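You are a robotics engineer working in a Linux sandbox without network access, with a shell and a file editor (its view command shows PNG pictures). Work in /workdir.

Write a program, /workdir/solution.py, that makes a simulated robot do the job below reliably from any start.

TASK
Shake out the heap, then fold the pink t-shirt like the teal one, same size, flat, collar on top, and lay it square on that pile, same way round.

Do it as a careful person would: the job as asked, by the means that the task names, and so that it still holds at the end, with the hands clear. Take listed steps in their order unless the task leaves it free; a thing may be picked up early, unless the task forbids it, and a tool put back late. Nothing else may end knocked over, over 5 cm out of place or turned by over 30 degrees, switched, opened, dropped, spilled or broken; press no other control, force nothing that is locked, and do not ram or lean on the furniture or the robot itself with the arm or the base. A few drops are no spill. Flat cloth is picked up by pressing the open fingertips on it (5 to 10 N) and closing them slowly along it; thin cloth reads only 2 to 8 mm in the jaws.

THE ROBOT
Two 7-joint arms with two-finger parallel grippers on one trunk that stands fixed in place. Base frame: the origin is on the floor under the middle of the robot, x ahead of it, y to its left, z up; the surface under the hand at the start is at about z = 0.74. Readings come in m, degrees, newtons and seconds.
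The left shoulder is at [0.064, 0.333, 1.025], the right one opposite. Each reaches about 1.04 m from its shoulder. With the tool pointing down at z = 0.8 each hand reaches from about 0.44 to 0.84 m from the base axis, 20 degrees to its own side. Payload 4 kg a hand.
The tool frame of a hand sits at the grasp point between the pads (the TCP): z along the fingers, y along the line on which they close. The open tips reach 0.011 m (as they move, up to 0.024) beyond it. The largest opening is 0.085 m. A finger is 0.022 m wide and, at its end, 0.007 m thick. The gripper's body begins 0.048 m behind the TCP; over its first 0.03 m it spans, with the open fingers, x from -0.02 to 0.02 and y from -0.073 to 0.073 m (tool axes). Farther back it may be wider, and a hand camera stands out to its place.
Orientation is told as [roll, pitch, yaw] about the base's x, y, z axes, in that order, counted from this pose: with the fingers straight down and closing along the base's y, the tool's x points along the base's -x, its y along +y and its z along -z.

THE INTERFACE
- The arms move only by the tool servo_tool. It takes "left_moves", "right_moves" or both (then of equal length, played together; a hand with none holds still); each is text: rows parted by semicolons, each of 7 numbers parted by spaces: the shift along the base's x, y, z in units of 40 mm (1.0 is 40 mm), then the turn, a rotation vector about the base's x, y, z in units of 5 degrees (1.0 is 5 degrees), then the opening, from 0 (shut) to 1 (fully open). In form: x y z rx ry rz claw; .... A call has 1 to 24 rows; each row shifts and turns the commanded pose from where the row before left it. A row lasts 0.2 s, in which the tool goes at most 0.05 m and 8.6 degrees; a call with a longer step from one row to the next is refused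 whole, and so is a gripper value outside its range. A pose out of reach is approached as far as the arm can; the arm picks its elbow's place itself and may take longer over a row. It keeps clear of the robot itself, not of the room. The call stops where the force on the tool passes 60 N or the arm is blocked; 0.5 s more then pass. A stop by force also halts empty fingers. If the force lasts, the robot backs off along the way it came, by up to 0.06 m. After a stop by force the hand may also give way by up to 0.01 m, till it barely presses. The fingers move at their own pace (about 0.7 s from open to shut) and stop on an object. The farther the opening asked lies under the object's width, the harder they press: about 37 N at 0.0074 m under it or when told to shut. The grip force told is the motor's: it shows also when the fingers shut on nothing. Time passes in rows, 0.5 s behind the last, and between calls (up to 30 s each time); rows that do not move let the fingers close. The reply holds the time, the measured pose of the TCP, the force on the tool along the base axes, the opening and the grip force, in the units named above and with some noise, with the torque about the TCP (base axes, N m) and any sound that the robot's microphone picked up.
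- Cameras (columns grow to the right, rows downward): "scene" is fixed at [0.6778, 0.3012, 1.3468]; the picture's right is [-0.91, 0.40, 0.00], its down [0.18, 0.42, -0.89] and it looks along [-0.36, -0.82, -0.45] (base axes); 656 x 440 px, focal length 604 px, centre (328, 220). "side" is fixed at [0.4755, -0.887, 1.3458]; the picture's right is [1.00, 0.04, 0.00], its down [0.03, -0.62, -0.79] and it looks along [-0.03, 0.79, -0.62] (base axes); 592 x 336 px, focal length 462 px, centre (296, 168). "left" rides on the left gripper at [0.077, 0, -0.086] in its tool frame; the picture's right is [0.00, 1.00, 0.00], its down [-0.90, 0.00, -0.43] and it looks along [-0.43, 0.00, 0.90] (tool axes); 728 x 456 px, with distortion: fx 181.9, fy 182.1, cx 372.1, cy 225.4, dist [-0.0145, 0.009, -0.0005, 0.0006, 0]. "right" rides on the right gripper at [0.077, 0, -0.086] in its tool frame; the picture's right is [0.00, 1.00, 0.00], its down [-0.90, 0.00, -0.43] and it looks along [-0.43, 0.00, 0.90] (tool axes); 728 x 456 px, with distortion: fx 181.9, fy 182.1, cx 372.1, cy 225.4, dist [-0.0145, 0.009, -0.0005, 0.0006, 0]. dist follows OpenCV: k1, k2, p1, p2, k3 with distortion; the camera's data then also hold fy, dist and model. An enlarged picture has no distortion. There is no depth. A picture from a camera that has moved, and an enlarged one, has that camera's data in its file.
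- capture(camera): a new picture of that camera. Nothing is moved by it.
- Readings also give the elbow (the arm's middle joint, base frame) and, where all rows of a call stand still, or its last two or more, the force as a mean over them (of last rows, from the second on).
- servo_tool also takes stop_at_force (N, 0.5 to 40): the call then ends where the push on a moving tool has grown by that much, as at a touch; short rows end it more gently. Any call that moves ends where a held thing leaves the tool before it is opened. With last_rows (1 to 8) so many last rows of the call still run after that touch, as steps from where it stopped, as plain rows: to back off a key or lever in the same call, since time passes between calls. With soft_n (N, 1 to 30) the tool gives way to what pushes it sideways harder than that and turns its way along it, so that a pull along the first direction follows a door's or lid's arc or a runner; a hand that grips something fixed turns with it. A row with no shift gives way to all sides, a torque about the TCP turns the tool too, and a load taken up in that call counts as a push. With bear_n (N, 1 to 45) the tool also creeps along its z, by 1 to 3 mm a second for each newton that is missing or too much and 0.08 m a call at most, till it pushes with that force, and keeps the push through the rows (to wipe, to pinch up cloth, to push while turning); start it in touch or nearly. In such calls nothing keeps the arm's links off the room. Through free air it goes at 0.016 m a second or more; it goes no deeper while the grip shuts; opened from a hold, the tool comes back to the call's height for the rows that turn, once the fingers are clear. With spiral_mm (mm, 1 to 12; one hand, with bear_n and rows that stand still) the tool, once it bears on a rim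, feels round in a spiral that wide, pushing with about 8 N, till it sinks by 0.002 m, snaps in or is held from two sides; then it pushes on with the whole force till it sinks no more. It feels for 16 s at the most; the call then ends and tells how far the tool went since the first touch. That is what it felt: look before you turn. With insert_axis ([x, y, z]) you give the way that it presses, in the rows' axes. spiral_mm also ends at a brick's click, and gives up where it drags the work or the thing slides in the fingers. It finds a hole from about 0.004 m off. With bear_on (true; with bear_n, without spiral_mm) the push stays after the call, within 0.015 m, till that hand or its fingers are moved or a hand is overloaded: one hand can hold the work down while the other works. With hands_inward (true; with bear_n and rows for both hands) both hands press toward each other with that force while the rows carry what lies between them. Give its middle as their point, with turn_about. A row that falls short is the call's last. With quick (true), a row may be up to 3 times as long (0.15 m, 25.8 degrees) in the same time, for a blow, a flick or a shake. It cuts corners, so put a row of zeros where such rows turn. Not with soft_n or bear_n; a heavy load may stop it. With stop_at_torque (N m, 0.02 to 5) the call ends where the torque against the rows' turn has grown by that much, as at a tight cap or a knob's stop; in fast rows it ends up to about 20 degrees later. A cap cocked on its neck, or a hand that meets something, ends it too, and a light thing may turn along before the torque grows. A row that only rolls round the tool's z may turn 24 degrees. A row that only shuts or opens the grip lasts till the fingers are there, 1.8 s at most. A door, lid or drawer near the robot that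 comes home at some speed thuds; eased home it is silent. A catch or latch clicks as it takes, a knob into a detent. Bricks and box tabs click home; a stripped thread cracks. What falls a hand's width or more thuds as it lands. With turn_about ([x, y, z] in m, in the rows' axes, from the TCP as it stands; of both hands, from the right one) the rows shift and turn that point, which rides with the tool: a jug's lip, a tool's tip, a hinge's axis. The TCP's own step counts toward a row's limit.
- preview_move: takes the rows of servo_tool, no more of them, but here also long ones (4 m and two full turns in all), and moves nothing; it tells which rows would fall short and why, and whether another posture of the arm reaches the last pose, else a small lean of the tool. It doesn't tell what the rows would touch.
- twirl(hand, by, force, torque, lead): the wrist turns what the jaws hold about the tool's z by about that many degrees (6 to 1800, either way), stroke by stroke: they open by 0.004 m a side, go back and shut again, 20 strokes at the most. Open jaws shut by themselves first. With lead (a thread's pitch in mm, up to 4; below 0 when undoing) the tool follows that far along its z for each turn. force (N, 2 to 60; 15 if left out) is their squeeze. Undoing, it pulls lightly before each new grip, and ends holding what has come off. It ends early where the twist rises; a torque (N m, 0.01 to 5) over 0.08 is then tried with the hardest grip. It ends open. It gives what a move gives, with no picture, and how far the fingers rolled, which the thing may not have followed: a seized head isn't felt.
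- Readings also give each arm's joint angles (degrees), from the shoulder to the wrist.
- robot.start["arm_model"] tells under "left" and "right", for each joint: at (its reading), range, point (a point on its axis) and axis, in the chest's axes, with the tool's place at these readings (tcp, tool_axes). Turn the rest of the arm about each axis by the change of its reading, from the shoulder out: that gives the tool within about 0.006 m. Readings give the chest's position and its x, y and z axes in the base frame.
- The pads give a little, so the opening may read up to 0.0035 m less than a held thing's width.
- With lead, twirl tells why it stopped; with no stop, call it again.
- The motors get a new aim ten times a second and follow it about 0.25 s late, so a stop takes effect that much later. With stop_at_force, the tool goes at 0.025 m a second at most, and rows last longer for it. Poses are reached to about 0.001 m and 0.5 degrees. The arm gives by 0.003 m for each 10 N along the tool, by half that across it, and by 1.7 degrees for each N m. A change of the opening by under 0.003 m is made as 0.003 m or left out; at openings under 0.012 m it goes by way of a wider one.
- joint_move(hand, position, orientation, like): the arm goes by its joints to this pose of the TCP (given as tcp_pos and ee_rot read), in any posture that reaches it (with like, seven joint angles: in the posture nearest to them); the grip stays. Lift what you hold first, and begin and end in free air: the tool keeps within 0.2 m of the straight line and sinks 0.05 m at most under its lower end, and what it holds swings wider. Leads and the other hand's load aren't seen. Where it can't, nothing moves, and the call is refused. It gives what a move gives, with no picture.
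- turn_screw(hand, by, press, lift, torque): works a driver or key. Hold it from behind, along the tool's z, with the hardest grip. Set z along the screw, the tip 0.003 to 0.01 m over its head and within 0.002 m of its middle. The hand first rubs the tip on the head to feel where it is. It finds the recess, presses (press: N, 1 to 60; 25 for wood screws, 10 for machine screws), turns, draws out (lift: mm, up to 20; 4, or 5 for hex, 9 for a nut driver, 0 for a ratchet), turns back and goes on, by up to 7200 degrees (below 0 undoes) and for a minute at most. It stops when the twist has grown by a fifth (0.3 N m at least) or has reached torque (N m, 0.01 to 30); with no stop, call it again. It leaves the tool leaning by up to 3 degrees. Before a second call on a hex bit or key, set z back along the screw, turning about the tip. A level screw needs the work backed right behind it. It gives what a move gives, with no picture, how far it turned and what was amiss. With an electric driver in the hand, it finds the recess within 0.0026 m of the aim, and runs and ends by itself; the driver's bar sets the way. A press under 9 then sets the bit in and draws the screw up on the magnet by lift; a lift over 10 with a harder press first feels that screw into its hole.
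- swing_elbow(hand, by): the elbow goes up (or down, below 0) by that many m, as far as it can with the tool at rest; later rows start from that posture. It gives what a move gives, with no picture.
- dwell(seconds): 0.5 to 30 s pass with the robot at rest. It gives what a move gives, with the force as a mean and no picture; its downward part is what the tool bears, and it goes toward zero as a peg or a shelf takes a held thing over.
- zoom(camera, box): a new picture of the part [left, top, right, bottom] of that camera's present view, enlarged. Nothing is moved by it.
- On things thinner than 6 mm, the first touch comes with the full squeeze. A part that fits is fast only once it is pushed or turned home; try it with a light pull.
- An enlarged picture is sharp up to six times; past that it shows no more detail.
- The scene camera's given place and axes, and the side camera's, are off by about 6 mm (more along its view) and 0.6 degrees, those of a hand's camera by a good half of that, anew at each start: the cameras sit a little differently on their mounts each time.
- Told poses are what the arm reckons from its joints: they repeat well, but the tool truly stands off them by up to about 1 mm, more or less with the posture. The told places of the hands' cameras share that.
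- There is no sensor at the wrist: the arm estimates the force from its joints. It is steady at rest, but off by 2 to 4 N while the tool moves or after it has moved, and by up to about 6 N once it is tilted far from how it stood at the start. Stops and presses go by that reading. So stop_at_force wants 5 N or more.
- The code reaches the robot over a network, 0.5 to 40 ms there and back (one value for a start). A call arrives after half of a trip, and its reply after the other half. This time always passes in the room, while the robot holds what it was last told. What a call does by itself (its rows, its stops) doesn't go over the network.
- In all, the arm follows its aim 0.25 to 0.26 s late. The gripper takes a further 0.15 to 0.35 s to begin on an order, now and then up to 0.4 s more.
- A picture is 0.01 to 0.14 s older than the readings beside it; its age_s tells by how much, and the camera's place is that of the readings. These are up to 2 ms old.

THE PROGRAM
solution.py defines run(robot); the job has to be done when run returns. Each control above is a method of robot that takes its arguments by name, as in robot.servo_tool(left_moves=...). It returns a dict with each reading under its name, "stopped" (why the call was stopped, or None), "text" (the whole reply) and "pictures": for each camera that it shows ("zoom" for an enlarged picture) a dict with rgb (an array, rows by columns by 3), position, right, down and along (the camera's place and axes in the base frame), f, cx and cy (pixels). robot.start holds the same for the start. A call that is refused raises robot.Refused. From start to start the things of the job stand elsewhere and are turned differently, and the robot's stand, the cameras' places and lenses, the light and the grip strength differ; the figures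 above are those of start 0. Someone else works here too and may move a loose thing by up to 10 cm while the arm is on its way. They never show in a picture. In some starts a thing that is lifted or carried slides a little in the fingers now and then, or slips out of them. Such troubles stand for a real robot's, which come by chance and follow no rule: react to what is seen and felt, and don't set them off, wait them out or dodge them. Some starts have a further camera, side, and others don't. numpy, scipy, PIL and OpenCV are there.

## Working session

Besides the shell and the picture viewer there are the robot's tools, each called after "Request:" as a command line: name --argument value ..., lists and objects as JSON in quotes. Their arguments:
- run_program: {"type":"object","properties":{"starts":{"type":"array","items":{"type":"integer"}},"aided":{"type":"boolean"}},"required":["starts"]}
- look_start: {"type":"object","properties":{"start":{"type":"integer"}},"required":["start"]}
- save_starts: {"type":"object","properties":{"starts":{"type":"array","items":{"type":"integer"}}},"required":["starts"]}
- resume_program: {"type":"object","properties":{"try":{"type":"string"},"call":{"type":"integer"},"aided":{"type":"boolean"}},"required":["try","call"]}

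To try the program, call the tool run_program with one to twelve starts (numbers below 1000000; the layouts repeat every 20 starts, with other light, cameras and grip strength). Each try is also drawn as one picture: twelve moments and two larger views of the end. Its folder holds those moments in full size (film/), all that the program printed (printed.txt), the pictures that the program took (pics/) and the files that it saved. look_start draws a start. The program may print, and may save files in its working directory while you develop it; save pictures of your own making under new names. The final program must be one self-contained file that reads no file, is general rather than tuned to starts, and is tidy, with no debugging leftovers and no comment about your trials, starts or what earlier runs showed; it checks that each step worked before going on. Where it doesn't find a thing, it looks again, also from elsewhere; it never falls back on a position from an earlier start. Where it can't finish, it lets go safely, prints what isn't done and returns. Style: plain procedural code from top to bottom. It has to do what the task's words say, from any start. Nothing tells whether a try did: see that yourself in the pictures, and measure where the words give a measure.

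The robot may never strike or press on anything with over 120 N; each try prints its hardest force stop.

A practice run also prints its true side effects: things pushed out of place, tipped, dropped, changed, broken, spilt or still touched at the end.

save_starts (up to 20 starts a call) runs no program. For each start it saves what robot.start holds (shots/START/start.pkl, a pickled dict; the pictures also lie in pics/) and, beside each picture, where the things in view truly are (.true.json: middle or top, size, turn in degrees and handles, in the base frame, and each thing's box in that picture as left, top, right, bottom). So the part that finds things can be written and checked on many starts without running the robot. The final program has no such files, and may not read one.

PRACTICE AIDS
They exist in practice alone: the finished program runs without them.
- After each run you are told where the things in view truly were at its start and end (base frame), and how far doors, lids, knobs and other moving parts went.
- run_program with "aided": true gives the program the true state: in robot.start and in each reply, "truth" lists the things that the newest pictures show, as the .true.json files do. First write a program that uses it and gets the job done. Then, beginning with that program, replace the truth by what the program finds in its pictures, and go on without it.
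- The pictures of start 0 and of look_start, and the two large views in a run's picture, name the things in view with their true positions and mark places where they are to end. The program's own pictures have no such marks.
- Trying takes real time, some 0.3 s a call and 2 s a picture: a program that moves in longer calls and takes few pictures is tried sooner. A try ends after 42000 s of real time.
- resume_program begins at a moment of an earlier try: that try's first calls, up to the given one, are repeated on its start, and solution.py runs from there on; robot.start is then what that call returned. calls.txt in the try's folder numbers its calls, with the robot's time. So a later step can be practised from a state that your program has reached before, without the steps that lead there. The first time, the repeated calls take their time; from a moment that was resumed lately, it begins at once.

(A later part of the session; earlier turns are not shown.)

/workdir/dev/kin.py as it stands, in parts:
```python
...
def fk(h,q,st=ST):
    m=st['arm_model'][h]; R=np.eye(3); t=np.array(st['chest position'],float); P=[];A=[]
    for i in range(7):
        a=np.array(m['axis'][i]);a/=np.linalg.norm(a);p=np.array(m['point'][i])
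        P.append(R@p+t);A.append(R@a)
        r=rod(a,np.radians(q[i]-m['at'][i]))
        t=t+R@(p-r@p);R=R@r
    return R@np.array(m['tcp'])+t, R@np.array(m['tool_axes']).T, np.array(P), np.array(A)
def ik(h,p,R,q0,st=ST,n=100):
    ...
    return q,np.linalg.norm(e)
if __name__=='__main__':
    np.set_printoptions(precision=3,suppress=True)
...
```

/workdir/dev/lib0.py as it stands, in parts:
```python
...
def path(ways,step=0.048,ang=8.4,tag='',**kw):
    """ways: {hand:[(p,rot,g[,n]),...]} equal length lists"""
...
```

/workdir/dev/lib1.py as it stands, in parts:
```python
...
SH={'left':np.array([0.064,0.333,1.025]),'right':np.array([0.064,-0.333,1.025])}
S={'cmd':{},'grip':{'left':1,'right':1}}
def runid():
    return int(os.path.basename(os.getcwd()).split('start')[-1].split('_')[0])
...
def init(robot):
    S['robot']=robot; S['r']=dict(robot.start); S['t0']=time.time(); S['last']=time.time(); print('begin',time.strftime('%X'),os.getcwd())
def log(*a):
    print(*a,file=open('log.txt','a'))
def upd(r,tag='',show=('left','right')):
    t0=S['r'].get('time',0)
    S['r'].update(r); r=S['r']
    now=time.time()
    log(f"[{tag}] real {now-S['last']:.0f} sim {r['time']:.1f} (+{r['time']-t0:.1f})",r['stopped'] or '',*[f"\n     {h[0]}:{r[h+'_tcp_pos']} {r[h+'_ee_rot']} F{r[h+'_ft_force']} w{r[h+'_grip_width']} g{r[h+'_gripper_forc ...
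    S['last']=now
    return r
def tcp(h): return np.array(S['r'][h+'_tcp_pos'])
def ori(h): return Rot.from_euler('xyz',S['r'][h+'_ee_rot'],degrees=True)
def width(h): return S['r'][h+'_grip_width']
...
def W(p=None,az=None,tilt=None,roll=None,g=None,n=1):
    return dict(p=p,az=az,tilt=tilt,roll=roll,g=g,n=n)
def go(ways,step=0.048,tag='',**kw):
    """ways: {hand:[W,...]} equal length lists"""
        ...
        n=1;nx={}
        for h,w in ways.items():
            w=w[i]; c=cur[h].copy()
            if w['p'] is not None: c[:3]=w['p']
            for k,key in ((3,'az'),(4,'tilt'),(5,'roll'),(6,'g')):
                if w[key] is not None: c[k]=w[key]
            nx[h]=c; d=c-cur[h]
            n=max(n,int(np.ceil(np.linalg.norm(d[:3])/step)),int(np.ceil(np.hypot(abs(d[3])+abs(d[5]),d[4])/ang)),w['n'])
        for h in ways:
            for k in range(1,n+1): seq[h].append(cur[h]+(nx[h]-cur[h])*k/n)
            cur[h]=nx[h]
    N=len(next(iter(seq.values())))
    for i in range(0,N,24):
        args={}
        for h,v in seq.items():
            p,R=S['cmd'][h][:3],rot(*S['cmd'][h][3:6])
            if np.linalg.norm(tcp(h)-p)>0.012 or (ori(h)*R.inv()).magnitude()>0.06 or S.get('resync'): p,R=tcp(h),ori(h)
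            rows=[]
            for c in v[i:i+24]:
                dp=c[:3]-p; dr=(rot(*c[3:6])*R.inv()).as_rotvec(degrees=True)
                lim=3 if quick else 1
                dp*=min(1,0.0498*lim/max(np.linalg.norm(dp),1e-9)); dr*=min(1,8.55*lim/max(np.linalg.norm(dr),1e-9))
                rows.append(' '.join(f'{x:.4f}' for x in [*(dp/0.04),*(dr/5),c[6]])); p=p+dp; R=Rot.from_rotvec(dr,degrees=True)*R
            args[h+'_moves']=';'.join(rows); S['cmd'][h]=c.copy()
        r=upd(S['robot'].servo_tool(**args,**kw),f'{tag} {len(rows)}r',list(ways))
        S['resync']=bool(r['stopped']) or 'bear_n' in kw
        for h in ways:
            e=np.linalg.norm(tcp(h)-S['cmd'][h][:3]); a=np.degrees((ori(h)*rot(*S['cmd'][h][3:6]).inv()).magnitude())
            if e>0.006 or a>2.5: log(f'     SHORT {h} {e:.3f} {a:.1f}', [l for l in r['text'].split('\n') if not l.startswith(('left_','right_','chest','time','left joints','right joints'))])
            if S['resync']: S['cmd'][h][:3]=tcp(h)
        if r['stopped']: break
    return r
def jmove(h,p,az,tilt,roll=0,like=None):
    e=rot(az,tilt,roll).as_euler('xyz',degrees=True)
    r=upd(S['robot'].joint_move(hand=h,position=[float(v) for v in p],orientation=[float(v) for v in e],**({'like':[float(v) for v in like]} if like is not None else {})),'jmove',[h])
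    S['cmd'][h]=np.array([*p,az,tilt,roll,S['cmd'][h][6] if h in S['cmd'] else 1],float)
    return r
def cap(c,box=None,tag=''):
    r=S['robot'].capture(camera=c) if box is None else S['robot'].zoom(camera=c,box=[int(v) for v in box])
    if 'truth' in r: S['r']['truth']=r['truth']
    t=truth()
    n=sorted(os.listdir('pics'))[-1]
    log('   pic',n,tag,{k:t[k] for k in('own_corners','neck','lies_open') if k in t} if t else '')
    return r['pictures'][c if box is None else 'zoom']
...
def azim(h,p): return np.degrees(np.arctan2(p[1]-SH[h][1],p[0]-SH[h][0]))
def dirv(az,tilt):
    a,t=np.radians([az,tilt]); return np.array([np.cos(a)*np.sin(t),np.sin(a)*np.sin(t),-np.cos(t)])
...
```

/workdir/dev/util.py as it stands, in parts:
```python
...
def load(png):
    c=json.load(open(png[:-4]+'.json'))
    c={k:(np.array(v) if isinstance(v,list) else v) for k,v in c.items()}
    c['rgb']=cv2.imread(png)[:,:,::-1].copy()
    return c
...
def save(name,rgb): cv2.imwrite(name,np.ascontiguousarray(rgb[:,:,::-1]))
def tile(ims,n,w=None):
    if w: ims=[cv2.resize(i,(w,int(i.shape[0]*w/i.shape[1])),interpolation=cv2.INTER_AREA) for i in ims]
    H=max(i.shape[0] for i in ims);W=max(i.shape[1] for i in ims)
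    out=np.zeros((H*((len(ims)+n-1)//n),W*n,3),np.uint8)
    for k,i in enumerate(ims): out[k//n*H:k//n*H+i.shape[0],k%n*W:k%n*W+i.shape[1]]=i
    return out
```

```bash
cd /workdir; grep -v '^ *l:.*\[26, 9' runs/004_start0/log.txt | grep -A1 -E '^\[(touch|press)' | grep -v '^--' | paste - - | sed -E 's/stopped in row.*got//; s/real [0-9]+ sim [0-9.]+//' | cut -c1-130; head -52 runs/004_start1/log.txt | cut -c1-260
```

```text
[touch 16r]  (+2.8)  	     r:[0.4499, -0.7498, 0.7507] [0.0, 0.1, 132.8] F[-1.9, 1.8, 0.6] w0.0851 g0.2 q[-48, 54, -1, 78, 1, 48, 
[press 1r]  (+0.7)  	     r:[0.4501, -0.75, 0.7507] [0.0, 0.1, 132.8] F[-2.2, 2.4, 3.0] w0.0851 g0.4 q[-48, 54, -1, 78, 1, 47, 0]
[press 1r]  (+0.7)  	     r:[0.4501, -0.7501, 0.7506] [0.0, 0.1, 132.8] F[-3.3, 3.3, 6.3] w0.0851 g1.0 q[-48, 54, -1, 78, 1, 48, 0
[touch 16r]  (+2.2)  	     r:[0.45, -0.7506, 0.7579] [0.0, -0.1, 132.8] F[-1.1, 0.8, 0.1] w0.0644 g0.3 q[-48, 54, 0, 78, 0, 49, 0]
[touch 16r]  (+1.8)  	     r:[0.4496, -0.7492, 0.7622] [0.0, -0.1, 132.7] F[-0.3, 1.7, 1.6] w0.042 g0.0 q[-47, 53, 0, 78, 0, 49, 0
[press 1r]  (+0.7)  	     r:[0.4504, -0.7498, 0.762] [0.0, 0.0, 132.7] F[-2.1, 2.3, 4.3] w0.0423 g0.2 q[-47, 53, 0, 78, 0, 49, 0]
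[press 1r]  (+0.7)  	     r:[0.4504, -0.7498, 0.762] [0.0, 0.0, 132.7] F[-2.8, 3.4, 7.4] w0.0423 g0.2 q[-47, 53, 0, 78, 0, 49, 0]
[touch 16r]  (+1.7)  	     r:[0.4505, -0.7497, 0.7639] [0.0, 0.1, 132.8] F[-0.7, 1.5, -0.8] w0.0213 g0.0 q[-47, 53, 0, 78, 0, 49, 
[touch 16r]  (+1.7)  	     r:[0.4499, -0.7499, 0.764] [0.0, 0.1, 132.8] F[-1.7, 2.5, 0.9] w0.0 g28.1 q[-47, 53, 0, 78, 0, 49, 0]
[touch 16r]  (+2.3)  	     r:[0.4999, -0.9501, 0.7546] [0.0, 29.9, 125.1] F[0.1, 1.6, 2.6] w0.0851 g0.2 q[-54, 61, 1, 70, -3, 19, 
[press 1r]  (+0.7)  	     r:[0.5001, -0.9503, 0.7546] [0.0, 30.0, 125.1] F[-0.4, 2.2, 4.6] w0.0851 g0.3 q[-54, 61, 1, 70, -3, 19, 
[press 1r]  (+0.7)  	     r:[0.5002, -0.9505, 0.7546] [0.0, 30.2, 125.5] F[0.3, 1.7, 6.3] w0.0851 g0.9 q[-54, 61, 1, 70, -3, 19, 2
[touch 16r]  (+2.0)  	     r:[0.5, -0.9505, 0.7605] [0.0, 29.8, 125.5] F[-0.6, 1.9, 1.6] w0.0641 g0.0 q[-54, 60, 1, 70, -3, 20, 3]
[touch 16r]  (+1.7)  	     r:[0.4997, -0.95, 0.7645] [0.0, 29.8, 125.5] F[0.8, 3.4, 1.4] w0.0423 g0.3 q[-54, 60, 1, 70, -3, 20, 3]
[press 1r]  (+0.7)  	     r:[0.5001, -0.9497, 0.7645] [0.0, 30.0, 125.0] F[-0.7, 3.6, 3.6] w0.042 g0.1 q[-54, 60, 2, 70, -3, 20, 2
[press 1r]  (+0.7)  	     r:[0.5002, -0.9498, 0.7645] [0.0, 30.1, 125.0] F[-1.3, 4.5, 5.7] w0.0423 g0.5 q[-54, 60, 2, 70, -3, 20, 
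[touch 16r]  (+1.6)  	     r:[0.5003, -0.9498, 0.7659] [0.0, 30.3, 125.0] F[0.1, 0.8, 0.1] w0.0216 g0.1 q[-54, 60, 2, 70, -3, 20, 
[touch 16r]  (+1.5)  	     r:[0.5, -0.9492, 0.766] [0.3, 29.8, 125.1] F[-1.3, 2.4, 1.4] w0.0 g30.0 q[-54, 60, 2, 70, -3, 20, 2]
[touch 16r]  (+2.6)  	     r:[0.6997, -1.0008, 0.755] [0.0, 55.2, 133.8] F[0.2, 1.6, 1.8] w0.0851 g0.6 q[-47, 79, 0, 46, -3, 1, 3]
[press 1r]  (+0.8)  	     r:[0.7001, -0.9999, 0.7548] [-0.1, 54.9, 133.8] F[0.5, 1.2, 2.8] w0.0851 g0.2 q[-47, 79, -1, 45, -3, 1, 
[press 1r]  (+0.7)  	     r:[0.7002, -0.9998, 0.7547] [0.0, 54.9, 133.8] F[-1.7, 3.8, 5.3] w0.0851 g0.7 q[-47, 79, 0, 45, -3, 1, 3
[touch 16r]  (+2.2)  	     r:[0.7002, -0.9995, 0.7588] [0.0, 55.3, 133.8] F[-0.9, 3.0, 0.3] w0.0644 g0.4 q[-47, 78, 0, 46, -3, 1, 
[touch 16r]  (+2.3)  	     r:[0.7005, -0.9999, 0.7614] [-0.1, 55.4, 133.6] F[0.3, 0.7, 0.0] w0.0423 g0.2 q[-46, 78, 0, 46, -3, 1, 
[press 1r]  (+0.8)  	     r:[0.6999, -1.0, 0.7614] [0.2, 55.2, 133.8] F[-0.5, 1.2, 1.6] w0.0423 g0.0 q[-46, 78, 0, 46, -3, 1, 3]
[press 1r]  (+0.7)  	     r:[0.6999, -1.0001, 0.7613] [0.1, 55.2, 133.8] F[-1.9, 2.7, 3.6] w0.0423 g0.6 q[-46, 78, 0, 46, -3, 1, 3
[touch 16r]  (+2.2)  	     r:[0.7011, -1.0011, 0.7626] [0.0, 55.3, 133.8] F[-0.5, 3.1, 0.5] w0.0207 g0.0 q[-47, 78, 0, 46, -3, 1, 
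[touch 16r]  (+1.9)  	     r:[0.7002, -0.9998, 0.7622] [0.4, 55.4, 133.6] F[-0.4, 1.3, 0.8] w0.0 g29.9 q[-46, 78, 1, 46, -4, 1, 2]
[jmove] real 18 sim 7.4 (+7.4)  
     l:[0.4998, 0.0499, 1.1003] [0.2, 30.0, 145.0] F[-0.3, 0.5, 0.8] w0.0852 g0.1 q[28, 8, -3, 95, -2, 47, 5]
[jmove] real 24 sim 15.3 (+7.9)  
     r:[0.5004, -0.6004, 1.0996] [0.1, 29.8, 150.0] F[-0.3, 0.4, -1.5] w0.0852 g0.1 q[-40, 8, -9, 96, 1, 47, 1]
[above heap 5r] real 8 sim 18.9 (+3.6)  
     l:[0.56, -0.4302, 0.9803] [0.0, 47.9, 123.0] F[-1.7, 0.3, -0.3] w0.0852 g0.1 q[54, 62, -10, 36, 12, 35, -4] 
     r:[0.4508, -0.5496, 1.1995] [0.4, 60.1, -149.5] F[-2.1, 1.8, -2.1] w0.0852 g0.0 q[-93, 15, -35, 93, -53, 80, 102]
[hold 8r] real 8 sim 22.1 (+3.2)  
     l:[0.4998, 0.049, 1.5987] [178.9, 84.8, -34.1] F[0.9, 1.3, 0.1] w0.0852 g0.1 q[33, -10, 1, 75, -3, 20, 3] 
     r:[0.4804, -0.3011, 1.2499] [168.9, 90.0, 59.0] F[-0.4, 0.5, -1.3] w0.0852 g0.1 q[-75, 29, -52, 101, -67, 86, 118]
   pic 008_right.png  
[pre 3r] real 11 sim 24.8 (+2.7)  
     r:[0.4252, -0.1293, 1.182] [-26.7, 90.0, -155.8] F[-1.0, -0.2, -3.1] w0.0852 g0.0 q[-78, 5, -67, 145, -112, 72, 152]
     SHORT right 0.089 8.9 ['right hand out of reach, approached as far as the arm can: row 3 (row 3: joint 4 at its end (1 is at the shoulder); short by 0.089 m and 9.0 degrees)']
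   pic 010_right.png  
[grasp 4r] real 5 sim 26.4 (+1.6)  
     r:[0.4261, -0.1286, 1.1819] [-42.7, 89.7, -171.8] F[-1.0, 1.4, -1.6] w0.0852 g0.0 q[-89, 14, -86, 145, -115, 60, 157]
     SHORT right 0.213 8.9 ['right hand out of reach, approached as far as the arm can: row 1 (row 1: joint 4 at its end (1 is at the shoulder); short by 0.049 m and 8.0 degrees)']
[level 4r] real 16 sim 31.5 (+5.1)  
     r:[0.5002, -0.2484, 1.4003] [66.0, 89.6, -74.1] F[-1.1, 0.7, -3.3] w0.0852 g0.0 q[-34, -11, -3, 107, -93, 71, 98] 
     l:[0.5006, 0.0502, 1.4001] [0.5, 70.0, 147.5] F[-0.5, 1.4, -0.5] w0.0852 g0.1 q[32, -10, 0, 88, -3, 32, 3]
[lift 4r] real 7 sim 34.3 (+2.8)  
     r:[0.4702, -0.3993, 1.7802] [179.7, 70.0, -0.2] F[-0.1, 0.5, -3.4] w0.0852 g0.0 q[-54, -10, -13, 51, -65, 42, 38] 
     l:[0.5201, 0.0499, 1.1] [0.0, 75.2, 110.0] F[-0.3, 2.2, 0.7] w0.0852 g0.2 q[127, -60, 88, 120, -5, 6, 69]
   pic 015_left.png  
[pre 4r] real 11 sim 37.9 (+3.6)  
     l:[0.4251, -0.1732, 0.964] [0.6, 75.0, 116.1] F[-1.1, 1.5, 0.5] w0.0852 g0.1 q[175, -83, 95, 130, -15, -60, 89]
     SHORT left 0.132 2.5 ['left hand out of reach, approached as far as the arm can: row 3 (row 3: joint 1 at its end (1 is at the shoulder); short by 0.029 m and 1.0 degrees)']
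   pic 018_left.png  
[grasp 4r] real 4 sim 38.6 (+0.7)  
     l:[0.4252, -0.1732, 0.9642] [0.5, 75.0, 116.1] F[-1.1, 1.4, 0.5] w0.0852 g0.1 q[175, -83, 95, 130, -15, -60, 89]
     SHORT left 0.265 2.4 ['left hand out of reach, approached as far as the arm can: row 1 (row 1: joint 1 at its end (1 is at the shoulder); short by 0.05 m and 2.0 degrees)']
[stretch 6r] real 2 sim 39.4 (+0.8)  
     l:[0.4268, -0.1742, 0.9631] [0.5, 75.0, 116.1] F[0.0, 1.3, -1.3] w0.0852 g0.1 q[175, -83, 95, 130, -15, -60, 89] 
     r:[0.4736, -0.4715, 1.7273] [177.9, 74.5, -6.7] F[-0.8, 2.7, -2.4] w0.0852 g0.0 q[-52, -10, -4, 59, -70, 45, 48]
     SHORT left 0.476 15.2 ['left hand out of reach, approached as far as the arm can: row 1 (row 1: joint 1 at its end (1 is at the shoulder); short by 0.149 m and 4.0 degrees)']
     SHORT right 0.470 35.9 ['left hand out of reach, approached as far as the arm can: row 1 (row 1: joint 1 at its end (1 is at the shoulder); short by 0.149 m and 4.0 degrees)']
   pic 021_left.png  
   pic 022_right.png  
[far 3r] real 8 sim 41.6 (+2.2)  
     l:[0.4342, -0.1672, 0.9858] [0.6, 75.1, 118.4] F[-1.4, 0.6, 0.1] w0.0852 g0.0 q[175, -78, 94, 130, -18, -60, 86] 
     r:[0.4924, -0.5969, 1.6414] [-120.9, 87.9, 32.6] F[0.1, 0.9, -1.9] w0.0852 g0.0 q[-69, -6, -22, 58, -33, 41, 21]
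     SHORT left 0.400 16.6 ['left hand out of reach, approached as far as the arm can: row 1 (row 1: joint 1 at its end (1 is at the shoulder); short by 0.125 m and 13.0 degrees)']
     SHORT right 0.622 28.3 ['left hand out of reach, approached as far as the arm can: row 1 (row 1: joint 1 at its end (1 is at the shoulder); short by 0.125 m and 13.0 degrees)']
[lay 14r] real 4 sim 42.5 (+0.9)  
     l:[0.4356, -0.1673, 0.9872] [0.6, 75.1, 118.8] F[-1.4, 0.5, -0.4] w0.0852 g0.1 q[175, -78, 94, 130, -18, -61, 85] 
     r:[0.5003, -0.6388, 1.6138] [-59.5, 88.5, 85.5] F[-0.4, 0.5, -3.0] w0.0852 g0.1 q[-73, -5, -31, 60, -12, 35, 7]
     SHORT left 0.276 56.0 ['left hand out of reach, approached as far as the arm can: row 1 (row 1: joint 1 at its end (1 is at the shoulder); short by 0.048 m and 8.0 degrees)']
     SHORT right 0.978 77.4 ['left hand out of reach, approached as far as the arm can: row 1 (row 1: joint 1 at its end (1 is at the shoulder); short by 0.048 m and 8.0 degrees)']
[look 6r] real 2 sim 43.4 (+0.9)  
     l:[0.4344, -0.167, 0.987] [0.5, 74.6, 118.8] F[-0.4, 1.6, -0.3] w0.0852 g0.1 q[175, -77, 94, 130, -19, -61, 85] 
     r:[0.4639, -0.7085, 1.4889] [-14.2, 66.0, 119.9] F[-0.8, 3.5, -1.5] w0.0852 g0.4 q[-73, 1, -32, 57, 5, 55, -10]
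```

```bash
cd /workdir; cat >> dev/lib1.py <<'EOF'

TABLE=0.74
def project(c,P):
    d=np.asarray(P,float)-c['position']
    z=d@c['along']; z=np.where(z>1e-3,z,np.nan)
    x=d@c['right']/z; y=d@c['down']/z
    if c.get('dist') is not None:
        k1,k2,p1,p2,k3=c['dist']; r2=x*x+y*y; r2=np.where(r2>7,np.nan,r2)
        s=1+k1*r2+k2*r2*r2+k3*r2**3
        x,y=x*s+2*p1*x*y+p2*(r2+2*x*x), y*s+p1*(r2+2*y*y)+2*p2*x*y
    return np.stack([c['f']*x+c['cx'],c.get('fy',c['f'])*y+c['cy']],-1)
def sample(c,im,P):
    uv=np.nan_to_num(project(c,P),nan=-9).astype(np.float32)
    return cv2.remap(im,uv[...,0],uv[...,1],cv2.INTER_LINEAR)
def pink(rgb):
    f=cv2.GaussianBlur(rgb,(0,0),0.8).astype(np.float32)+4
    rg=np.log(f[...,0]/f[...,1]); gb=np.log(f[...,1]/f[...,2])
    return ((rg-1.0*gb>0.2)&(rg>0.25)&(gb<0.3)&(rg<1.0)&(f[...,0]>35)).astype(np.uint8)*255
def teal(rgb):
    f=cv2.GaussianBlur(rgb,(0,0),0.8).astype(np.float32)+4
    return ((np.log(f[...,1]/f[...,0])>0.2)&(f[...,1]>25)).astype(np.uint8)*255
def biggest(m):
    n,l,st,_=cv2.connectedComponentsWithStats((m>127).astype(np.uint8))
    if n<2: return np.zeros(m.shape,bool)
    return l==1+np.argmax(st[1:,4])
def plane(z,res=0.004,x0=0.1,x1=1.02,y0=-1.5,y1=0.3):
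    X,Y=np.meshgrid(np.arange(x1,x0,-res),np.arange(y1,y0,-res),indexing='ij')
    return np.stack([X,Y,np.full_like(X,z)],-1)
def hang_low(c,p):
    """lowest point of cloth hanging from p"""
    d=p[:2]-c['position'][:2]; d/=np.linalg.norm(d); s=np.array([-d[1],d[0],0])
    U,Z=np.meshgrid(np.arange(-.25,.25,.004),np.arange(p[2],0.74,-0.004))
    P=np.array([p[0],p[1],0])+U[...,None]*s+Z[...,None]*np.array([0,0,1.])
    m=biggest(sample(c,pink(c['rgb']),P))
    if m.sum()<50: return None
    q=P[m]; return q[q[:,2]<q[:,2].min()+0.01].mean(0)
def reach(g): return np.interp(g,[0,.25,.5,.75,1],[.024,.0239,.0222,.0179,.0107])
def touch_z(g,tilt): return TABLE+reach(g)*np.cos(np.radians(tilt))+0.011*np.sin(np.radians(tilt))
def aim(h,p,az=None,lo=0,rmax=0.70):
    r=azim(h,p)
    if az is None: az=r
    for a in np.linspace(az,r,13):
        for t in range(int(lo),125 if p[2]>0.9 else 62):
            if np.linalg.norm(np.array(p)-0.3095*dirv(a,t)-SH[h])<rmax: return a,t
    if rmax<0.725: return aim(h,p,az,lo,rmax+0.01)
    return r,(90 if p[2]>0.9 else 62)
def A(h,p,az=None,lo=0,g=None,n=1):
    a,t=aim(h,p,az,lo); return W(p,a,t,0,g,n)
def pinch(T,g0=0.6,press=0.002,rows=2,over=0.05,tag=''):
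    """T: {hand:(xy,az)}"""
    down={}
    for h,(xy,az) in T.items():
        a,t=aim(h,[*xy,0.77],az)
        p=np.array([*xy,0.0])-np.array([*((0.024*dirv(a,t))[:2]),0])+0.011*np.cos(np.radians(t))*np.array([*dirv(a,90)[:2],0])*(t>3)
        p[2]=touch_z(g0,t); down[h]=(p,a,t)
    go({h:[W(p+[0,0,over+0.04],a,t,0,g0),W(p+[0,0,0.025],a,t,0,g0)] for h,(p,a,t) in down.items()},step=0.12,tag=tag+' over')
    go({h:[W(p-[0,0,press],n=2)] for h,(p,a,t) in down.items()},tag=tag+' down')
    go({h:[W(g=0,n=rows)] for h in T},tag=tag+' shut')
EOF
cd dev; python3 -c "
from util import *
import lib1
ims=[]
for i in [1,2,6,9,11,13,14,18]:
    s=pickle.load(open(f'../shots/{i}/start.pkl','rb'))
    a=s['pictures']['left']['rgb'].copy(); m=lib1.pink(a)>0; t=lib1.teal(a)>0; a[m]=a[m]//2+np.array([0,0,120],np.uint8); a[t]=a[t]//2+np.array([120,120,0],np.uint8); ims.append(a)
for f in ['004_start1/pics/008_right.png','004_start1/pics/015_left.png','003_start1/pics/009_left.png','003_start3/pics/009_left.png']:
    a=load('../runs/'+f)['rgb']; m=lib1.pink(a)>0; a[m]=a[m]//2+np.array([0,0,120],np.uint8); ims.append(a)
save('../view/a.png',tile(ims,4,380))
"
```

```text
(no output)
```

View /workdir/view/a.png

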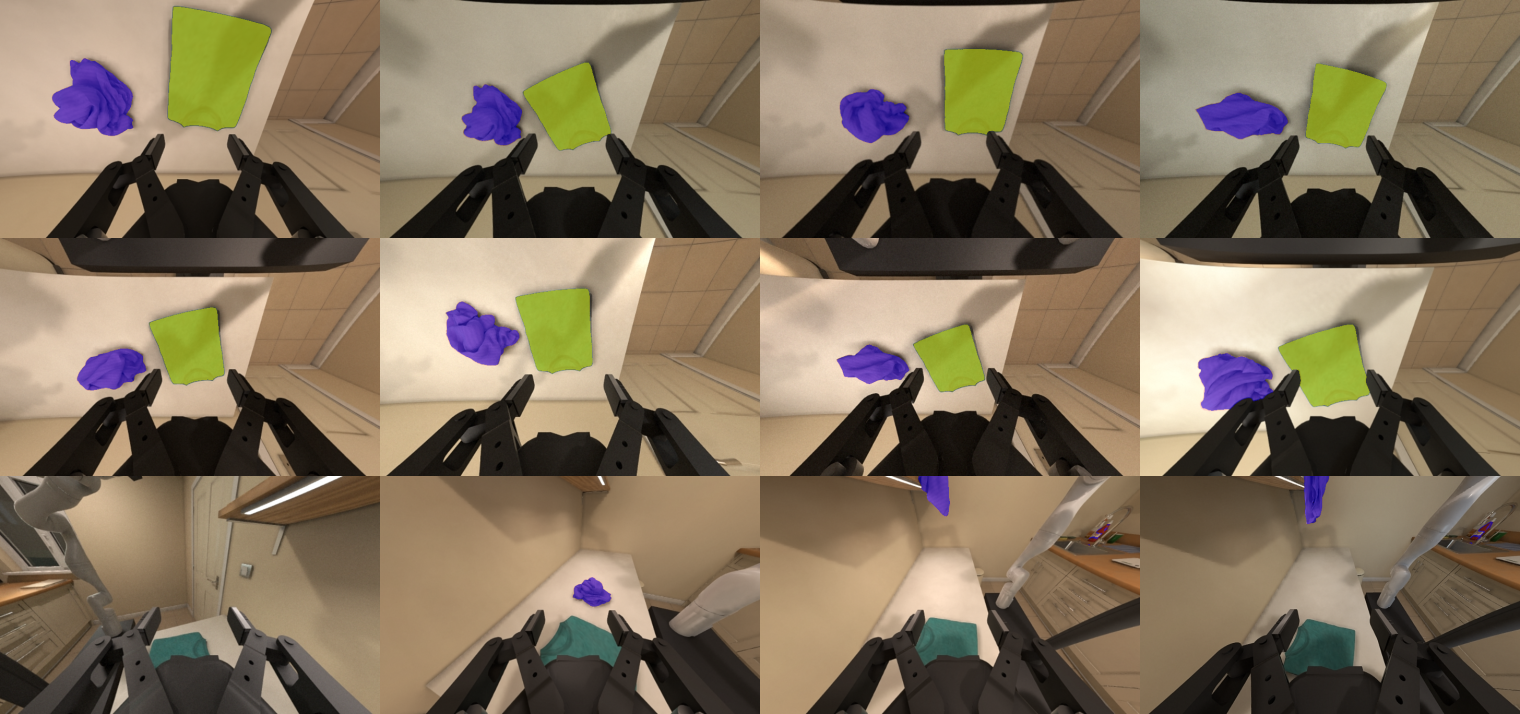

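```bash
cd /workdir; cat > dev/mock0.py <<'EOF'
import sys,os,pickle,numpy as np,cv2,importlib.util
from scipy.spatial.transform import Rotation as Rot
sys.path.insert(0,'/workdir/dev')
import kin
class Mock:
    class Refused(Exception): pass
    def __init__(s,k=0):
        s.start=pickle.load(open(f'/workdir/shots/{k}/start.pkl','rb'))
        s.tr=[{'name':'pink t-shirt','centre':[.56,-.43,.78],'own_corners':[[.55,-.8,.74],[.25,-1.1,.74],[.25,-.28,.74],[.8,-.85,.74]],'neck':[.6,-.5,.74],'lies_open':.5},{'name':'folded teal t-shirt','centre':[.55,-.03,.77],'yaw':-89}]
        if k%2: s.tr[0]['own_corners']=[[.25,-.28,.74],[.55,-.6,.74],[.8,-.55,.74],[.25,-1.1,.74]]
        s.start['truth']=s.tr
        s.p={h:np.array(s.start[h+'_tcp_pos']) for h in('left','right')}; s.R={h:Rot.identity() for h in s.p}; s.q={h:np.array(s.start[h+'_joint angles']) for h in s.p}; s.g={h:1 for h in s.p}; s.t=0; s.n=0
    def rep(s):
        r={'stopped':None,'text':'','time':s.t,'truth':s.tr,'pictures':{}}
        for h in s.p:
            r.update({h+'_tcp_pos':s.p[h].round(4).tolist(),h+'_ee_rot':s.R[h].as_euler('xyz',degrees=True).round(2).tolist(),h+'_ft_force':[0,0,0],h+'_grip_width':max(.004,s.g[h]*.085),h+'_gripper_force':0,h+'_joint angles':s.q[h].tolist()})
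        return r
    def solve(s,h):
        q,e=kin.ik(h,s.p[h],s.R[h].as_matrix()@kin.R0,s.q[h]); dq=np.abs(q-s.q[h]).max(); s.q[h]=q
        w=np.linalg.norm(kin.fk(h,q)[2][5]-kin.fk(h,q)[2][1])
        if e>2e-3 or w<0.38: print('IK',h,round(e,3),'w',round(w,2),s.p[h],q.round())
        return dq
    def joint_move(s,hand,position,orientation,like=None):
        s.p[hand]=np.array(position); s.R[hand]=Rot.from_euler('xyz',orientation,degrees=True)
        if like: s.q[hand]=np.array(like)
        s.solve(hand); return s.rep()
    def servo_tool(s,left_moves=None,right_moves=None,quick=False,**kw):
        M={h:np.array([[float(v) for v in r.split()] for r in m.split(';')]) for h,m in(('left',left_moves),('right',right_moves)) if m}
        for i in range(len(next(iter(M.values())))):
            dq=0
            for h,m in M.items():
                assert len(m)<=24 and np.linalg.norm(m[i,:3])*.04<=(.15 if quick else .05) and np.linalg.norm(m[i,3:6])*5<=(25.8 if quick else 8.6) and 0<=m[i,6]<=1
                s.p[h]=s.p[h]+m[i,:3]*.04; s.R[h]=Rot.from_rotvec(m[i,3:6]*5,degrees=True)*s.R[h]; s.g[h]=m[i,6]; dq=max(dq,s.solve(h))
                if s.p[h][0]>0.6 and s.p[h][2]>1.3: print('SHELF',h,s.p[h])
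            s.t+=max(.2,dq/50)
        s.t+=.5
        return s.rep()
    def dwell(s,seconds): s.t+=seconds+.5; return s.rep()
    def capture(s,camera):
        c=dict(s.start['pictures'][camera])
        if camera in s.p:
            R=s.R[camera].as_matrix()@kin.R0
            c.update(position=s.p[camera]+R@[.077,0,-.086],right=R@[0,1,0],down=R@[-.9027,0,-.4303],along=R@[-.4303,0,.9027])
        import lib1
        im=np.full_like(c['rgb'],180)
        P=np.array([[.45,-.75,.745],[.5,-.8,.745],[.55,-.75,.745],[.55,-.4,.745],[.48,-.35,.745],[.45,-.4,.745]])
        uv=lib1.project(c,P)
        if np.isfinite(uv).all(): cv2.fillPoly(im,[uv.astype(np.int32)],(190,100,105))
        c['rgb']=im; s.n+=1; open(f'pics/{s.n:03d}_{camera}.png','w')
        r=s.rep(); r['pictures']={camera:c}; return r
    def zoom(s,camera,box):
        r=s.capture(camera); r['pictures']={'zoom':r['pictures'][camera]}; return r
if __name__=='__main__':
    k=int(sys.argv[1]); d=f'/tmp/mock/x_start{k}'; os.system(f'rm -rf {d}; mkdir -p {d}/pics'); os.chdir(d)
    sp=importlib.util.spec_from_file_location('solution','/workdir/solution.py'); m=importlib.util.module_from_spec(sp); sp.loader.exec_module(m)
    r=Mock(k); m.run(r); print('T',r.t)
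EOF
cat > solution.py <<'EOF'
import sys; sys.path.insert(0,'/workdir/dev')
from lib1 import *
import traceback
WATCH=W([0.66,0.1,1.08],-55,85,0,1)
def zooms(h,pts,tag=''):
    c=cap(h,tag=tag)
    uv=project(c,np.array(pts,float)); uv=uv[np.isfinite(uv).all(1)]
    if len(uv)<2: return c
    lo=np.clip(uv.min(0),0,[700,430]); hi=np.clip(uv.max(0),lo+20,[728,456])
    try: cap(h,[*lo,*hi],tag)
    except Exception as e: log('zoom',e)
    return c
def table_mask(c,z=0.746):
    P=plane(z); return P,biggest(sample(c,pink(c['rgb']),P))
def top(tag,y=-0.65):
    go({'right':[W([0.5,y,1.2],0,5,0,1)],'left':[A('left',[0.5,-0.05,1.1],g=1,lo=20)]},step=0.12,tag='look')
    c=cap('right',tag=tag); P,m=table_mask(c)
    if m.any():
        q=P[m]; lo=q.min(0)-0.03; hi=q.max(0)+0.03; mid=(lo+hi)/2
        for a,b in((lo[1],hi[1]),(lo[1],mid[1]),(mid[1],hi[1])):
            zooms('right',[[x,y,0.745] for x in(lo[0],hi[0]) for y in(a,b)],tag)
    return P,m
def tip(P,m,d):
    q=P[m][:,:2]; s=q@d; e=q[s>s.max()-0.008].mean(0)
    near=q[np.linalg.norm(q-e,axis=1)<0.06].mean(0); u=(near-e)/np.linalg.norm(near-e)
    return e+u*0.025,u
def near_az(u,ref):
    a=np.degrees(np.arctan2(u[1],u[0])); return ref+(a-ref+90)%180-90
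def shake(hs,v):
    v=np.array(v,float)
    go({h:[W(S['cmd'][h][:3]+v*s) for s in(1,-1,1,-1,0)] for h in hs},step=0.145,tag='shake')
def measure(h):
    p=tcp(h); c=zooms('left',[[p[0]+a,p[1],z] for a in(-.2,.2) for z in(0.74,p[2])],'hang'); low=hang_low(c,p); t=S['tr']
    lt=np.array(t['own_corners']); log('   low',low,'truth',lt[lt[:,2].argmin()])
    L=p[2]-lt[:,2].min()
    if low is not None and abs(p[2]-low[2]-L)<0.08: L=p[2]-low[2]
    return L
def late(): 
    if time.time()-S['t0']>6000: raise RuntimeError('late')
def lay(D,yl,hang,fling):
    z=min(1.5,0.8+hang)
    ys={'left':yl,'right':yl-D}
    if fling:
        go({h:[A(h,[0.28,y,z],lo=60)] for h,y in ys.items()},step=0.1,tag='back')
        go({h:[A(h,[0.58,y,z-0.12],lo=60),A(h,[0.66,y,z-0.3],lo=50),A(h,[0.5,y,1.0],lo=40),A(h,[0.25,y,0.79],lo=20)] for h,y in ys.items()},step=0.13,tag='fling')
    else:
        go({h:[A(h,[0.58,y,z],lo=60),A(h,[0.66,y,z-0.2],lo=50),A(h,[0.25,y,0.79],lo=20)] for h,y in ys.items()},step=0.06,tag='lay')
    cap('left',tag='laid')
    go({h:[W(g=0.6)] for h in ys},tag='open')
    go({h:[W(S['cmd'][h][:3]+[-0.03,0,0.02]),W(S['cmd'][h][:3]+[-0.02,0,0.2])] for h in ys},step=0.08,tag='up')
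def work(robot):
    k=runid(); R='right'; Lf='left'
    jmove(Lf,WATCH['p'],-55,85,like=[0,20,0,100,-60,80,90])
    jmove(R,[0.5,-0.6,1.1],-30,10,like=[-30,20,0,90,0,50,0])
    P,m=table_mask(cap(R),0.78); c=P[m].mean(0); log('heap',c,S['tr']['centre'])
    teal_=[t for t in (S['r']['truth']['things'] if isinstance(S['r']['truth'],dict) else S['r']['truth']) if 'teal' in t['name']]
    edge=-0.25
    if teal_:
        a=np.radians(teal_[0]['yaw']+90); edge=teal_[0]['centre'][1]-0.143*abs(np.cos(a))-0.186*abs(np.sin(a))
    yl=min(-0.22,edge-0.05); log('edge',edge)
    z=[0.79,0.80,0.81][k%3]
    go({R:[A(R,[c[0],c[1],0.92],g=0.8),A(R,[c[0],c[1],z],g=0.8)]},step=0.07,tag='down')
    go({R:[W(g=0)]},tag='shut')
    go({R:[A(R,[0.53,-0.5,1.0]),A(R,[0.52,-0.6,1.42],lo=50)]},step=0.12,tag='lift')
    shake([R],[0,0.07,0.0])
    L=min(measure(R),0.66); log('L1',L)
    go({R:[A(R,[0.5,-0.4-L,0.76+L],lo=40),A(R,[0.5,-0.42,0.82],lo=10)]},step=0.09,tag='lay1')
    go({R:[W(g=1)]},tag='open')
    go({R:[W(S['cmd'][R][:3]+[0,0,0.2])]},step=0.12,tag='up')
    P,m=top('bundle'); late()
    go({Lf:[WATCH]},step=0.12)
    p,u=tip(P,m,np.array([0,-1.]))
    log('P1',p,u)
    pinch({R:(p,near_az(u,azim(R,p)))},rows=1+k%2*2,tag='P1'); cap(R,tag='P1 held')
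    go({R:[A(R,[0.5,p[1]+0.1,1.05]),A(R,[0.52,-0.42,1.72],az=-20)]},step=0.12,tag='lift')
    if k%4<2: shake([R],[0,0.07,0.0])
    else: dwell(0.5)
    L=measure(R); log('L2',L); late()
    y0=min(-0.33,yl-0.08)
    go({R:[A(R,[0.46,y0,0.75+L],az=-20),A(R,[0.52,y0-0.25,0.75+L-0.27],lo=50)],Lf:[A(Lf,[0.55,0.0,1.08],lo=50),A(Lf,[0.42,y0+0.08,0.98],lo=30)]},step=0.08,tag='drag')
    c=zooms(Lf,[[x,y,0.745] for x in(.3,.7) for y in(y0+.1,y0-.3)],'tip2')
    P,m=table_mask(c); p,u=tip(P,m,np.array([-0.2,1.])); log('P2',p,u)
    pinch({Lf:(p,near_az(u,azim(Lf,p)))},rows=1+k%2*2,tag='P2'); cap(Lf,tag='P2 held')
    D=L-0.05
    go({Lf:[A(Lf,[0.45,-0.3,1.05]),A(Lf,[0.42,yl,1.4],lo=60)],R:[A(R,[0.5,-0.7,1.4],lo=50),A(R,[0.42,yl-D+0.05,1.4],lo=60)]},step=0.1,tag='spread')
    go({R:[W([0.42,yl-D,1.4])],Lf:[W()]},tag='stretch')
    cap(Lf,tag='diag'); cap('scene'); late()
    lay(D,yl,0.6,k//2%2)
    P,m=top('diag'); late()
    oc=np.array(S['tr']['own_corners'])[:,:2]; q=P[m][:,:2]
    i=oc[:,1].argmax(); j={0:1,1:0,2:3,3:2}[i]
    if i<2 and k%3==0:
        j=2 if np.linalg.norm(oc[2]-oc[i])<np.linalg.norm(oc[3]-oc[i]) else 3
    log('second hold',i,j,oc)
    T={}
    for h,e in((Lf,oc[i]),(R,oc[j])):
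        u=q[np.linalg.norm(q-e,axis=1)<0.07].mean(0)-e; u/=np.linalg.norm(u)+1e-9
        p=e+0.028*u; T[h]=(p,near_az(u,azim(h,p)))
    D=np.linalg.norm(T[Lf][0]-T[R][0]); log('T',T,D)
    pinch(T,rows=1+k%2*2,tag='pair'); cap(Lf,tag='held'); cap(R,tag='held')
    yl2=min(yl-(0.12 if (i<2 and j<2) else 0),-0.25)
    go({Lf:[A(Lf,[*T[Lf][0],0.95]),A(Lf,[0.42,yl2,1.5],lo=60)],R:[A(R,[*T[R][0],0.95]),A(R,[0.42,yl2-D,1.5],lo=60)]},step=0.1,tag='lift')
    shake([Lf,R],[0.06,0,0])
    cap(Lf,tag='pair hang'); cap('scene'); late()
    lay(D,yl2,0.72,k//2%2)
    top('final')
def run(robot):
    init(robot)
    try: work(robot)
    except Exception: print(traceback.format_exc())
    print('end',time.strftime('%X'))
EOF
for k in 0 1 2 3; do python3 dev/mock0.py $k | cut -c1-150 | tail -12; done; grep -E '^\[' /tmp/mock/x_start3/log.txt | awk '{printf "%s %s %s; ",$1,$2,$NF}'
```

```text
    pinch(T,rows=1+k%2*2,tag='pair'); cap(Lf,tag='held'); cap(R,tag='held')
    ~~~~~^^^^^^^^^^^^^^^^^^^^^^^^^^^
  File "/workdir/dev/lib1.py", line 150, in pinch
    go({h:[W(p+[0,0,over+0.04],a,t,0,g0),W(p+[0,0,0.025],a,t,0,g0)] for h,(p,a,t) in down.items()},step=0.12,tag=tag+' over')
    ~~^^^^^^^^^^^^^^^^^^^^^^^^^^^^^^^^^^^^^^^^^^^^^^^^^^^^^^^^^^^^^^^^^^^^^^^^^^^^^^^^^^^^^^^^^^^^^^^^^^^^^^^^^^^^^^^^^^^^^^^
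  File "/workdir/dev/lib1.py", line 47, in go
    n=max(n,int(np.ceil(np.linalg.norm(d[:3])/step)),int(np.ceil(np.hypot(abs(d[3])+abs(d[5]),d[4])/ang)),w['n'])
            ~~~^^^^^^^^^^^^^^^^^^^^^^^^^^^^^^^^^^^^^
ValueError: cannot convert float NaN to integer

end 05:49:14
T 50.10156500365639
    pinch(T,rows=1+k%2*2,tag='pair'); cap(Lf,tag='held'); cap(R,tag='held')
    ~~~~~^^^^^^^^^^^^^^^^^^^^^^^^^^^
  File "/workdir/dev/lib1.py", line 150, in pinch
    go({h:[W(p+[0,0,over+0.04],a,t,0,g0),W(p+[0,0,0.025],a,t,0,g0)] for h,(p,a,t) in down.items()},step=0.12,tag=tag+' over')
    ~~^^^^^^^^^^^^^^^^^^^^^^^^^^^^^^^^^^^^^^^^^^^^^^^^^^^^^^^^^^^^^^^^^^^^^^^^^^^^^^^^^^^^^^^^^^^^^^^^^^^^^^^^^^^^^^^^^^^^^^^
  File "/workdir/dev/lib1.py", line 47, in go
    n=max(n,int(np.ceil(np.linalg.norm(d[:3])/step)),int(np.ceil(np.hypot(abs(d[3])+abs(d[5]),d[4])/ang)),w['n'])
            ~~~^^^^^^^^^^^^^^^^^^^^^^^^^^^^^^^^^^^^^
ValueError: cannot convert float NaN to integer

end 05:49:16
T 50.87315692985758
    pinch(T,rows=1+k%2*2,tag='pair'); cap(Lf,tag='held'); cap(R,tag='held')
    ~~~~~^^^^^^^^^^^^^^^^^^^^^^^^^^^
  File "/workdir/dev/lib1.py", line 150, in pinch
    go({h:[W(p+[0,0,over+0.04],a,t,0,g0),W(p+[0,0,0.025],a,t,0,g0)] for h,(p,a,t) in down.items()},step=0.12,tag=tag+' over')
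    ~~^^^^^^^^^^^^^^^^^^^^^^^^^^^^^^^^^^^^^^^^^^^^^^^^^^^^^^^^^^^^^^^^^^^^^^^^^^^^^^^^^^^^^^^^^^^^^^^^^^^^^^^^^^^^^^^^^^^^^^^
  File "/workdir/dev/lib1.py", line 47, in go
    n=max(n,int(np.ceil(np.linalg.norm(d[:3])/step)),int(np.ceil(np.hypot(abs(d[3])+abs(d[5]),d[4])/ang)),w['n'])
            ~~~^^^^^^^^^^^^^^^^^^^^^^^^^^^^^^^^^^^^^
ValueError: cannot convert float NaN to integer

end 05:49:18
T 46.61516962071813
    pinch(T,rows=1+k%2*2,tag='pair'); cap(Lf,tag='held'); cap(R,tag='held')
    ~~~~~^^^^^^^^^^^^^^^^^^^^^^^^^^^
  File "/workdir/dev/lib1.py", line 150, in pinch
    go({h:[W(p+[0,0,over+0.04],a,t,0,g0),W(p+[0,0,0.025],a,t,0,g0)] for h,(p,a,t) in down.items()},step=0.12,tag=tag+' over')
    ~~^^^^^^^^^^^^^^^^^^^^^^^^^^^^^^^^^^^^^^^^^^^^^^^^^^^^^^^^^^^^^^^^^^^^^^^^^^^^^^^^^^^^^^^^^^^^^^^^^^^^^^^^^^^^^^^^^^^^^^^
  File "/workdir/dev/lib1.py", line 47, in go
    n=max(n,int(np.ceil(np.linalg.norm(d[:3])/step)),int(np.ceil(np.hypot(abs(d[3])+abs(d[5]),d[4])/ang)),w['n'])
            ~~~^^^^^^^^^^^^^^^^^^^^^^^^^^^^^^^^^^^^^
ValueError: cannot convert float NaN to integer

end 05:49:20
T 47.47830622997053
[jmove] real (+0.0); [jmove] real (+0.0); [down 5r] (+1.5); [shut 1r] (+0.7); [lift 6r] (+1.9); [shake 5r] (+2.3); [lay1 16r] (+4.0); [open 1r] (+0.7); [up 2r] (+1.2); [look 4r] (+3.6); [ 4r] (+3.7); [P1 over (+2.2); [P1 down (+0.9); [P1 shut (+1.1); [lift 9r] (+2.6); [dwell] real (+1.0); [drag 8r] (+3.4); [P2 over (+2.0); [P2 down (+0.9); [P2 shut (+1.1); [spread 9r] (+2.3); [stretch 2r] (+1.1); [back 2r] (+1.1); [fling 10r] (+3.7); [open 1r] (+0.7); [up 4r] (+1.5); [look 6r] (+2.1); /workdir/solution.py:97: RuntimeWarning: Mean of empty slice.
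  u=q[np.linalg.norm(q-e,axis=1)<0.07].mean(0)-e; u/=np.linalg.norm(u)+1e-9
numpy/_core/_methods.py:136: RuntimeWarning: invalid value encountered in divide
  ret = um.true_divide(
/workdir/solution.py:97: RuntimeWarning: Mean of empty slice.
  u=q[np.linalg.norm(q-e,axis=1)<0.07].mean(0)-e; u/=np.linalg.norm(u)+1e-9
numpy/_core/_methods.py:136: RuntimeWarning: invalid value encountered in divide
  ret = um.true_divide(
/workdir/solution.py:97: RuntimeWarning: Mean of empty slice.
  u=q[np.linalg.norm(q-e,axis=1)<0.07].mean(0)-e; u/=np.linalg.norm(u)+1e-9
numpy/_core/_methods.py:136: RuntimeWarning: invalid value encountered in divide
  ret = um.true_divide(
/workdir/solution.py:97: RuntimeWarning: Mean of empty slice.
  u=q[np.linalg.norm(q-e,axis=1)<0.07].mean(0)-e; u/=np.linalg.norm(u)+1e-9
numpy/_core/_methods.py:136: RuntimeWarning: invalid value encountered in divide
  ret = um.true_divide(
```

```bash
cd /workdir; python3 - <<'EOF'
s=open('dev/lib1.py').read()
s=s.replace("""            if np.linalg.norm(tcp(h)-p)>0.012 or (ori(h)*R.inv()).magnitude()>0.06 or S.get('resync'): p,R=tcp(h),ori(h)
""","""            if np.linalg.norm(tcp(h)-p)>0.03 or (ori(h)*R.inv()).magnitude()>0.15 or S.get('resync'+h): p,R=tcp(h),ori(h)
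""")
s=s.replace("""        S['resync']=bool(r['stopped']) or 'bear_n' in kw
        for h in ways:
""","""        for h in ways:
            S['resync'+h]=bool(r['stopped']) or 'bear_n' in kw or 'out of reach' in r['text']
""")
s=s.replace("if S['resync']: S['cmd'][h][:3]=tcp(h)","if S['resync'+h]: S['cmd'][h][:3]=tcp(h)")
s=s.replace("""    go({h:[W(g=0,n=rows)] for h in T},tag=tag+' shut')
""","""    go({h:[W(g=0,n=rows)] for h in T},tag=tag+' shut')
    miss=[h for h in T if width(h)<0.0008]
    if miss:
        log('MISSED',miss)
        for h in miss: cap(h,tag='missed')
        go({h:[W(down[h][0]+[0,0,0.03]),W(g=0.9)] for h in miss},tag='again')
        go({h:[W([*down[h][0][:2],touch_z(0.9,down[h][2])-0.003],n=2)] for h in miss},tag='again down')
        go({h:[W([*down[h][0][:2],touch_z(g,down[h][2])-0.004],g=g) for g in(.75,.6,.4,.2,0)] for h in miss},tag='again shut')
""")
open('dev/lib1.py','w').write(s)
s=open('solution.py').read()
s=s.replace("u=q[np.linalg.norm(q-e,axis=1)<0.07].mean(0)-e","dd=np.linalg.norm(q-e,axis=1); u=q[dd<0.07+dd.min()].mean(0)-e")
open('solution.py','w').write(s)
EOF
for k in 0 1 2 3; do python3 dev/mock0.py $k | cut -c1-150 | tail -12; done
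```

```text
IK left 0.041 w 0.7 [ 0.487 -0.379  0.761] [ 41.  91. -93.  37. -87. -64. 172.]
IK left 0.041 w 0.7 [ 0.487 -0.379  0.761] [ 41.  91. -93.  37. -87. -64. 172.]
IK right 0.009 w 0.73 [ 0.42  -1.148  1.4  ] [-65.  51.  35.   5. -38.  47.   4.]
SHELF right [ 0.62  -1.148  1.3  ]
IK right 0.003 w 0.73 [ 0.23  -1.148  0.99 ] [-77.  69.  37.   5. -37.  80.   3.]
SHELF left [ 0.62 -0.25  1.4 ]
SHELF right [ 0.62  -0.989  1.4  ]
SHELF left [ 0.64 -0.25  1.35]
SHELF right [ 0.64  -0.989  1.35 ]
SHELF right [ 0.66  -0.989  1.3  ]
end 05:49:36
T 66.81238653769904
SHELF right [ 0.62 -0.74  1.4 ]
SHELF left [ 0.64  -0.346  1.35 ]
SHELF right [ 0.64 -0.74  1.35]
SHELF right [ 0.66 -0.74  1.3 ]
IK right 0.0 w 0.38 [ 0.325 -0.74   0.883] [-34.  25.  30. 120. -44.  16.  39.]
IK right 0.0 w 0.36 [ 0.287 -0.74   0.836] [-47.  28.  18. 124. -52.  10.  49.]
IK right 0.0 w 0.35 [ 0.25 -0.74  0.79] [-63.  34.   3. 125. -57.   2.  56.]
IK right 0.0 w 0.35 [ 0.25 -0.74  0.79] [-63.  34.   3. 125. -57.   2.  56.]
IK right 0.0 w 0.34 [ 0.22 -0.74  0.81] [-65.  30.   6. 127. -54.   6.  58.]
IK right 0.0 w 0.36 [ 0.223 -0.74   0.87 ] [-46.  23.  30. 124. -42.  21.  44.]
end 05:49:37
T 68.9476500331125
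begin 05:49:38 /tmp/mock/x_start2
IK left 0.051 w 0.7 [ 0.487 -0.379  0.853] [ 42.  84. -96.  34. -89. -71. 172.]
IK left 0.043 w 0.7 [ 0.487 -0.379  0.788] [ 41.  89. -95.  37. -87. -66. 172.]
IK left 0.042 w 0.7 [ 0.487 -0.379  0.775] [ 41.  90. -94.  37. -87. -65. 172.]
IK left 0.041 w 0.7 [ 0.487 -0.379  0.761] [ 41.  91. -93.  37. -87. -64. 172.]
IK left 0.041 w 0.7 [ 0.487 -0.379  0.761] [ 41.  91. -93.  37. -87. -64. 172.]
IK right 0.009 w 0.73 [ 0.42  -1.148  1.4  ] [-65.  51.  40.   5. -43.  47.   4.]
IK right 0.003 w 0.73 [ 0.23  -1.148  0.99 ] [-77.  69.  44.   5. -44.  81.   3.]
end 05:49:39
T 63.011776411701064
begin 05:49:39 /tmp/mock/x_start3
IK left 0.051 w 0.7 [ 0.487 -0.379  0.853] [ 42.  84. -96.  34. -89. -71. 172.]
IK left 0.043 w 0.7 [ 0.487 -0.379  0.788] [ 41.  89. -95.  37. -87. -66. 172.]
IK left 0.042 w 0.7 [ 0.487 -0.379  0.775] [ 41.  90. -94.  37. -87. -65. 172.]
IK left 0.041 w 0.7 [ 0.487 -0.379  0.761] [ 41.  91. -93.  37. -87. -64. 172.]
IK left 0.041 w 0.7 [ 0.487 -0.379  0.761] [ 41.  91. -93.  37. -87. -64. 172.]
IK left 0.041 w 0.7 [ 0.487 -0.379  0.761] [ 41.  91. -93.  37. -87. -64. 172.]
IK left 0.041 w 0.7 [ 0.487 -0.379  0.761] [ 41.  91. -93.  37. -87. -64. 172.]
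IK right 0.009 w 0.73 [ 0.42  -1.148  1.4  ] [-65.  51.  40.   5. -43.  47.   4.]
IK right 0.003 w 0.73 [ 0.23  -1.148  0.99 ] [-77.  69.  44.   5. -44.  81.   3.]
end 05:49:41
T 64.59101986547158
```

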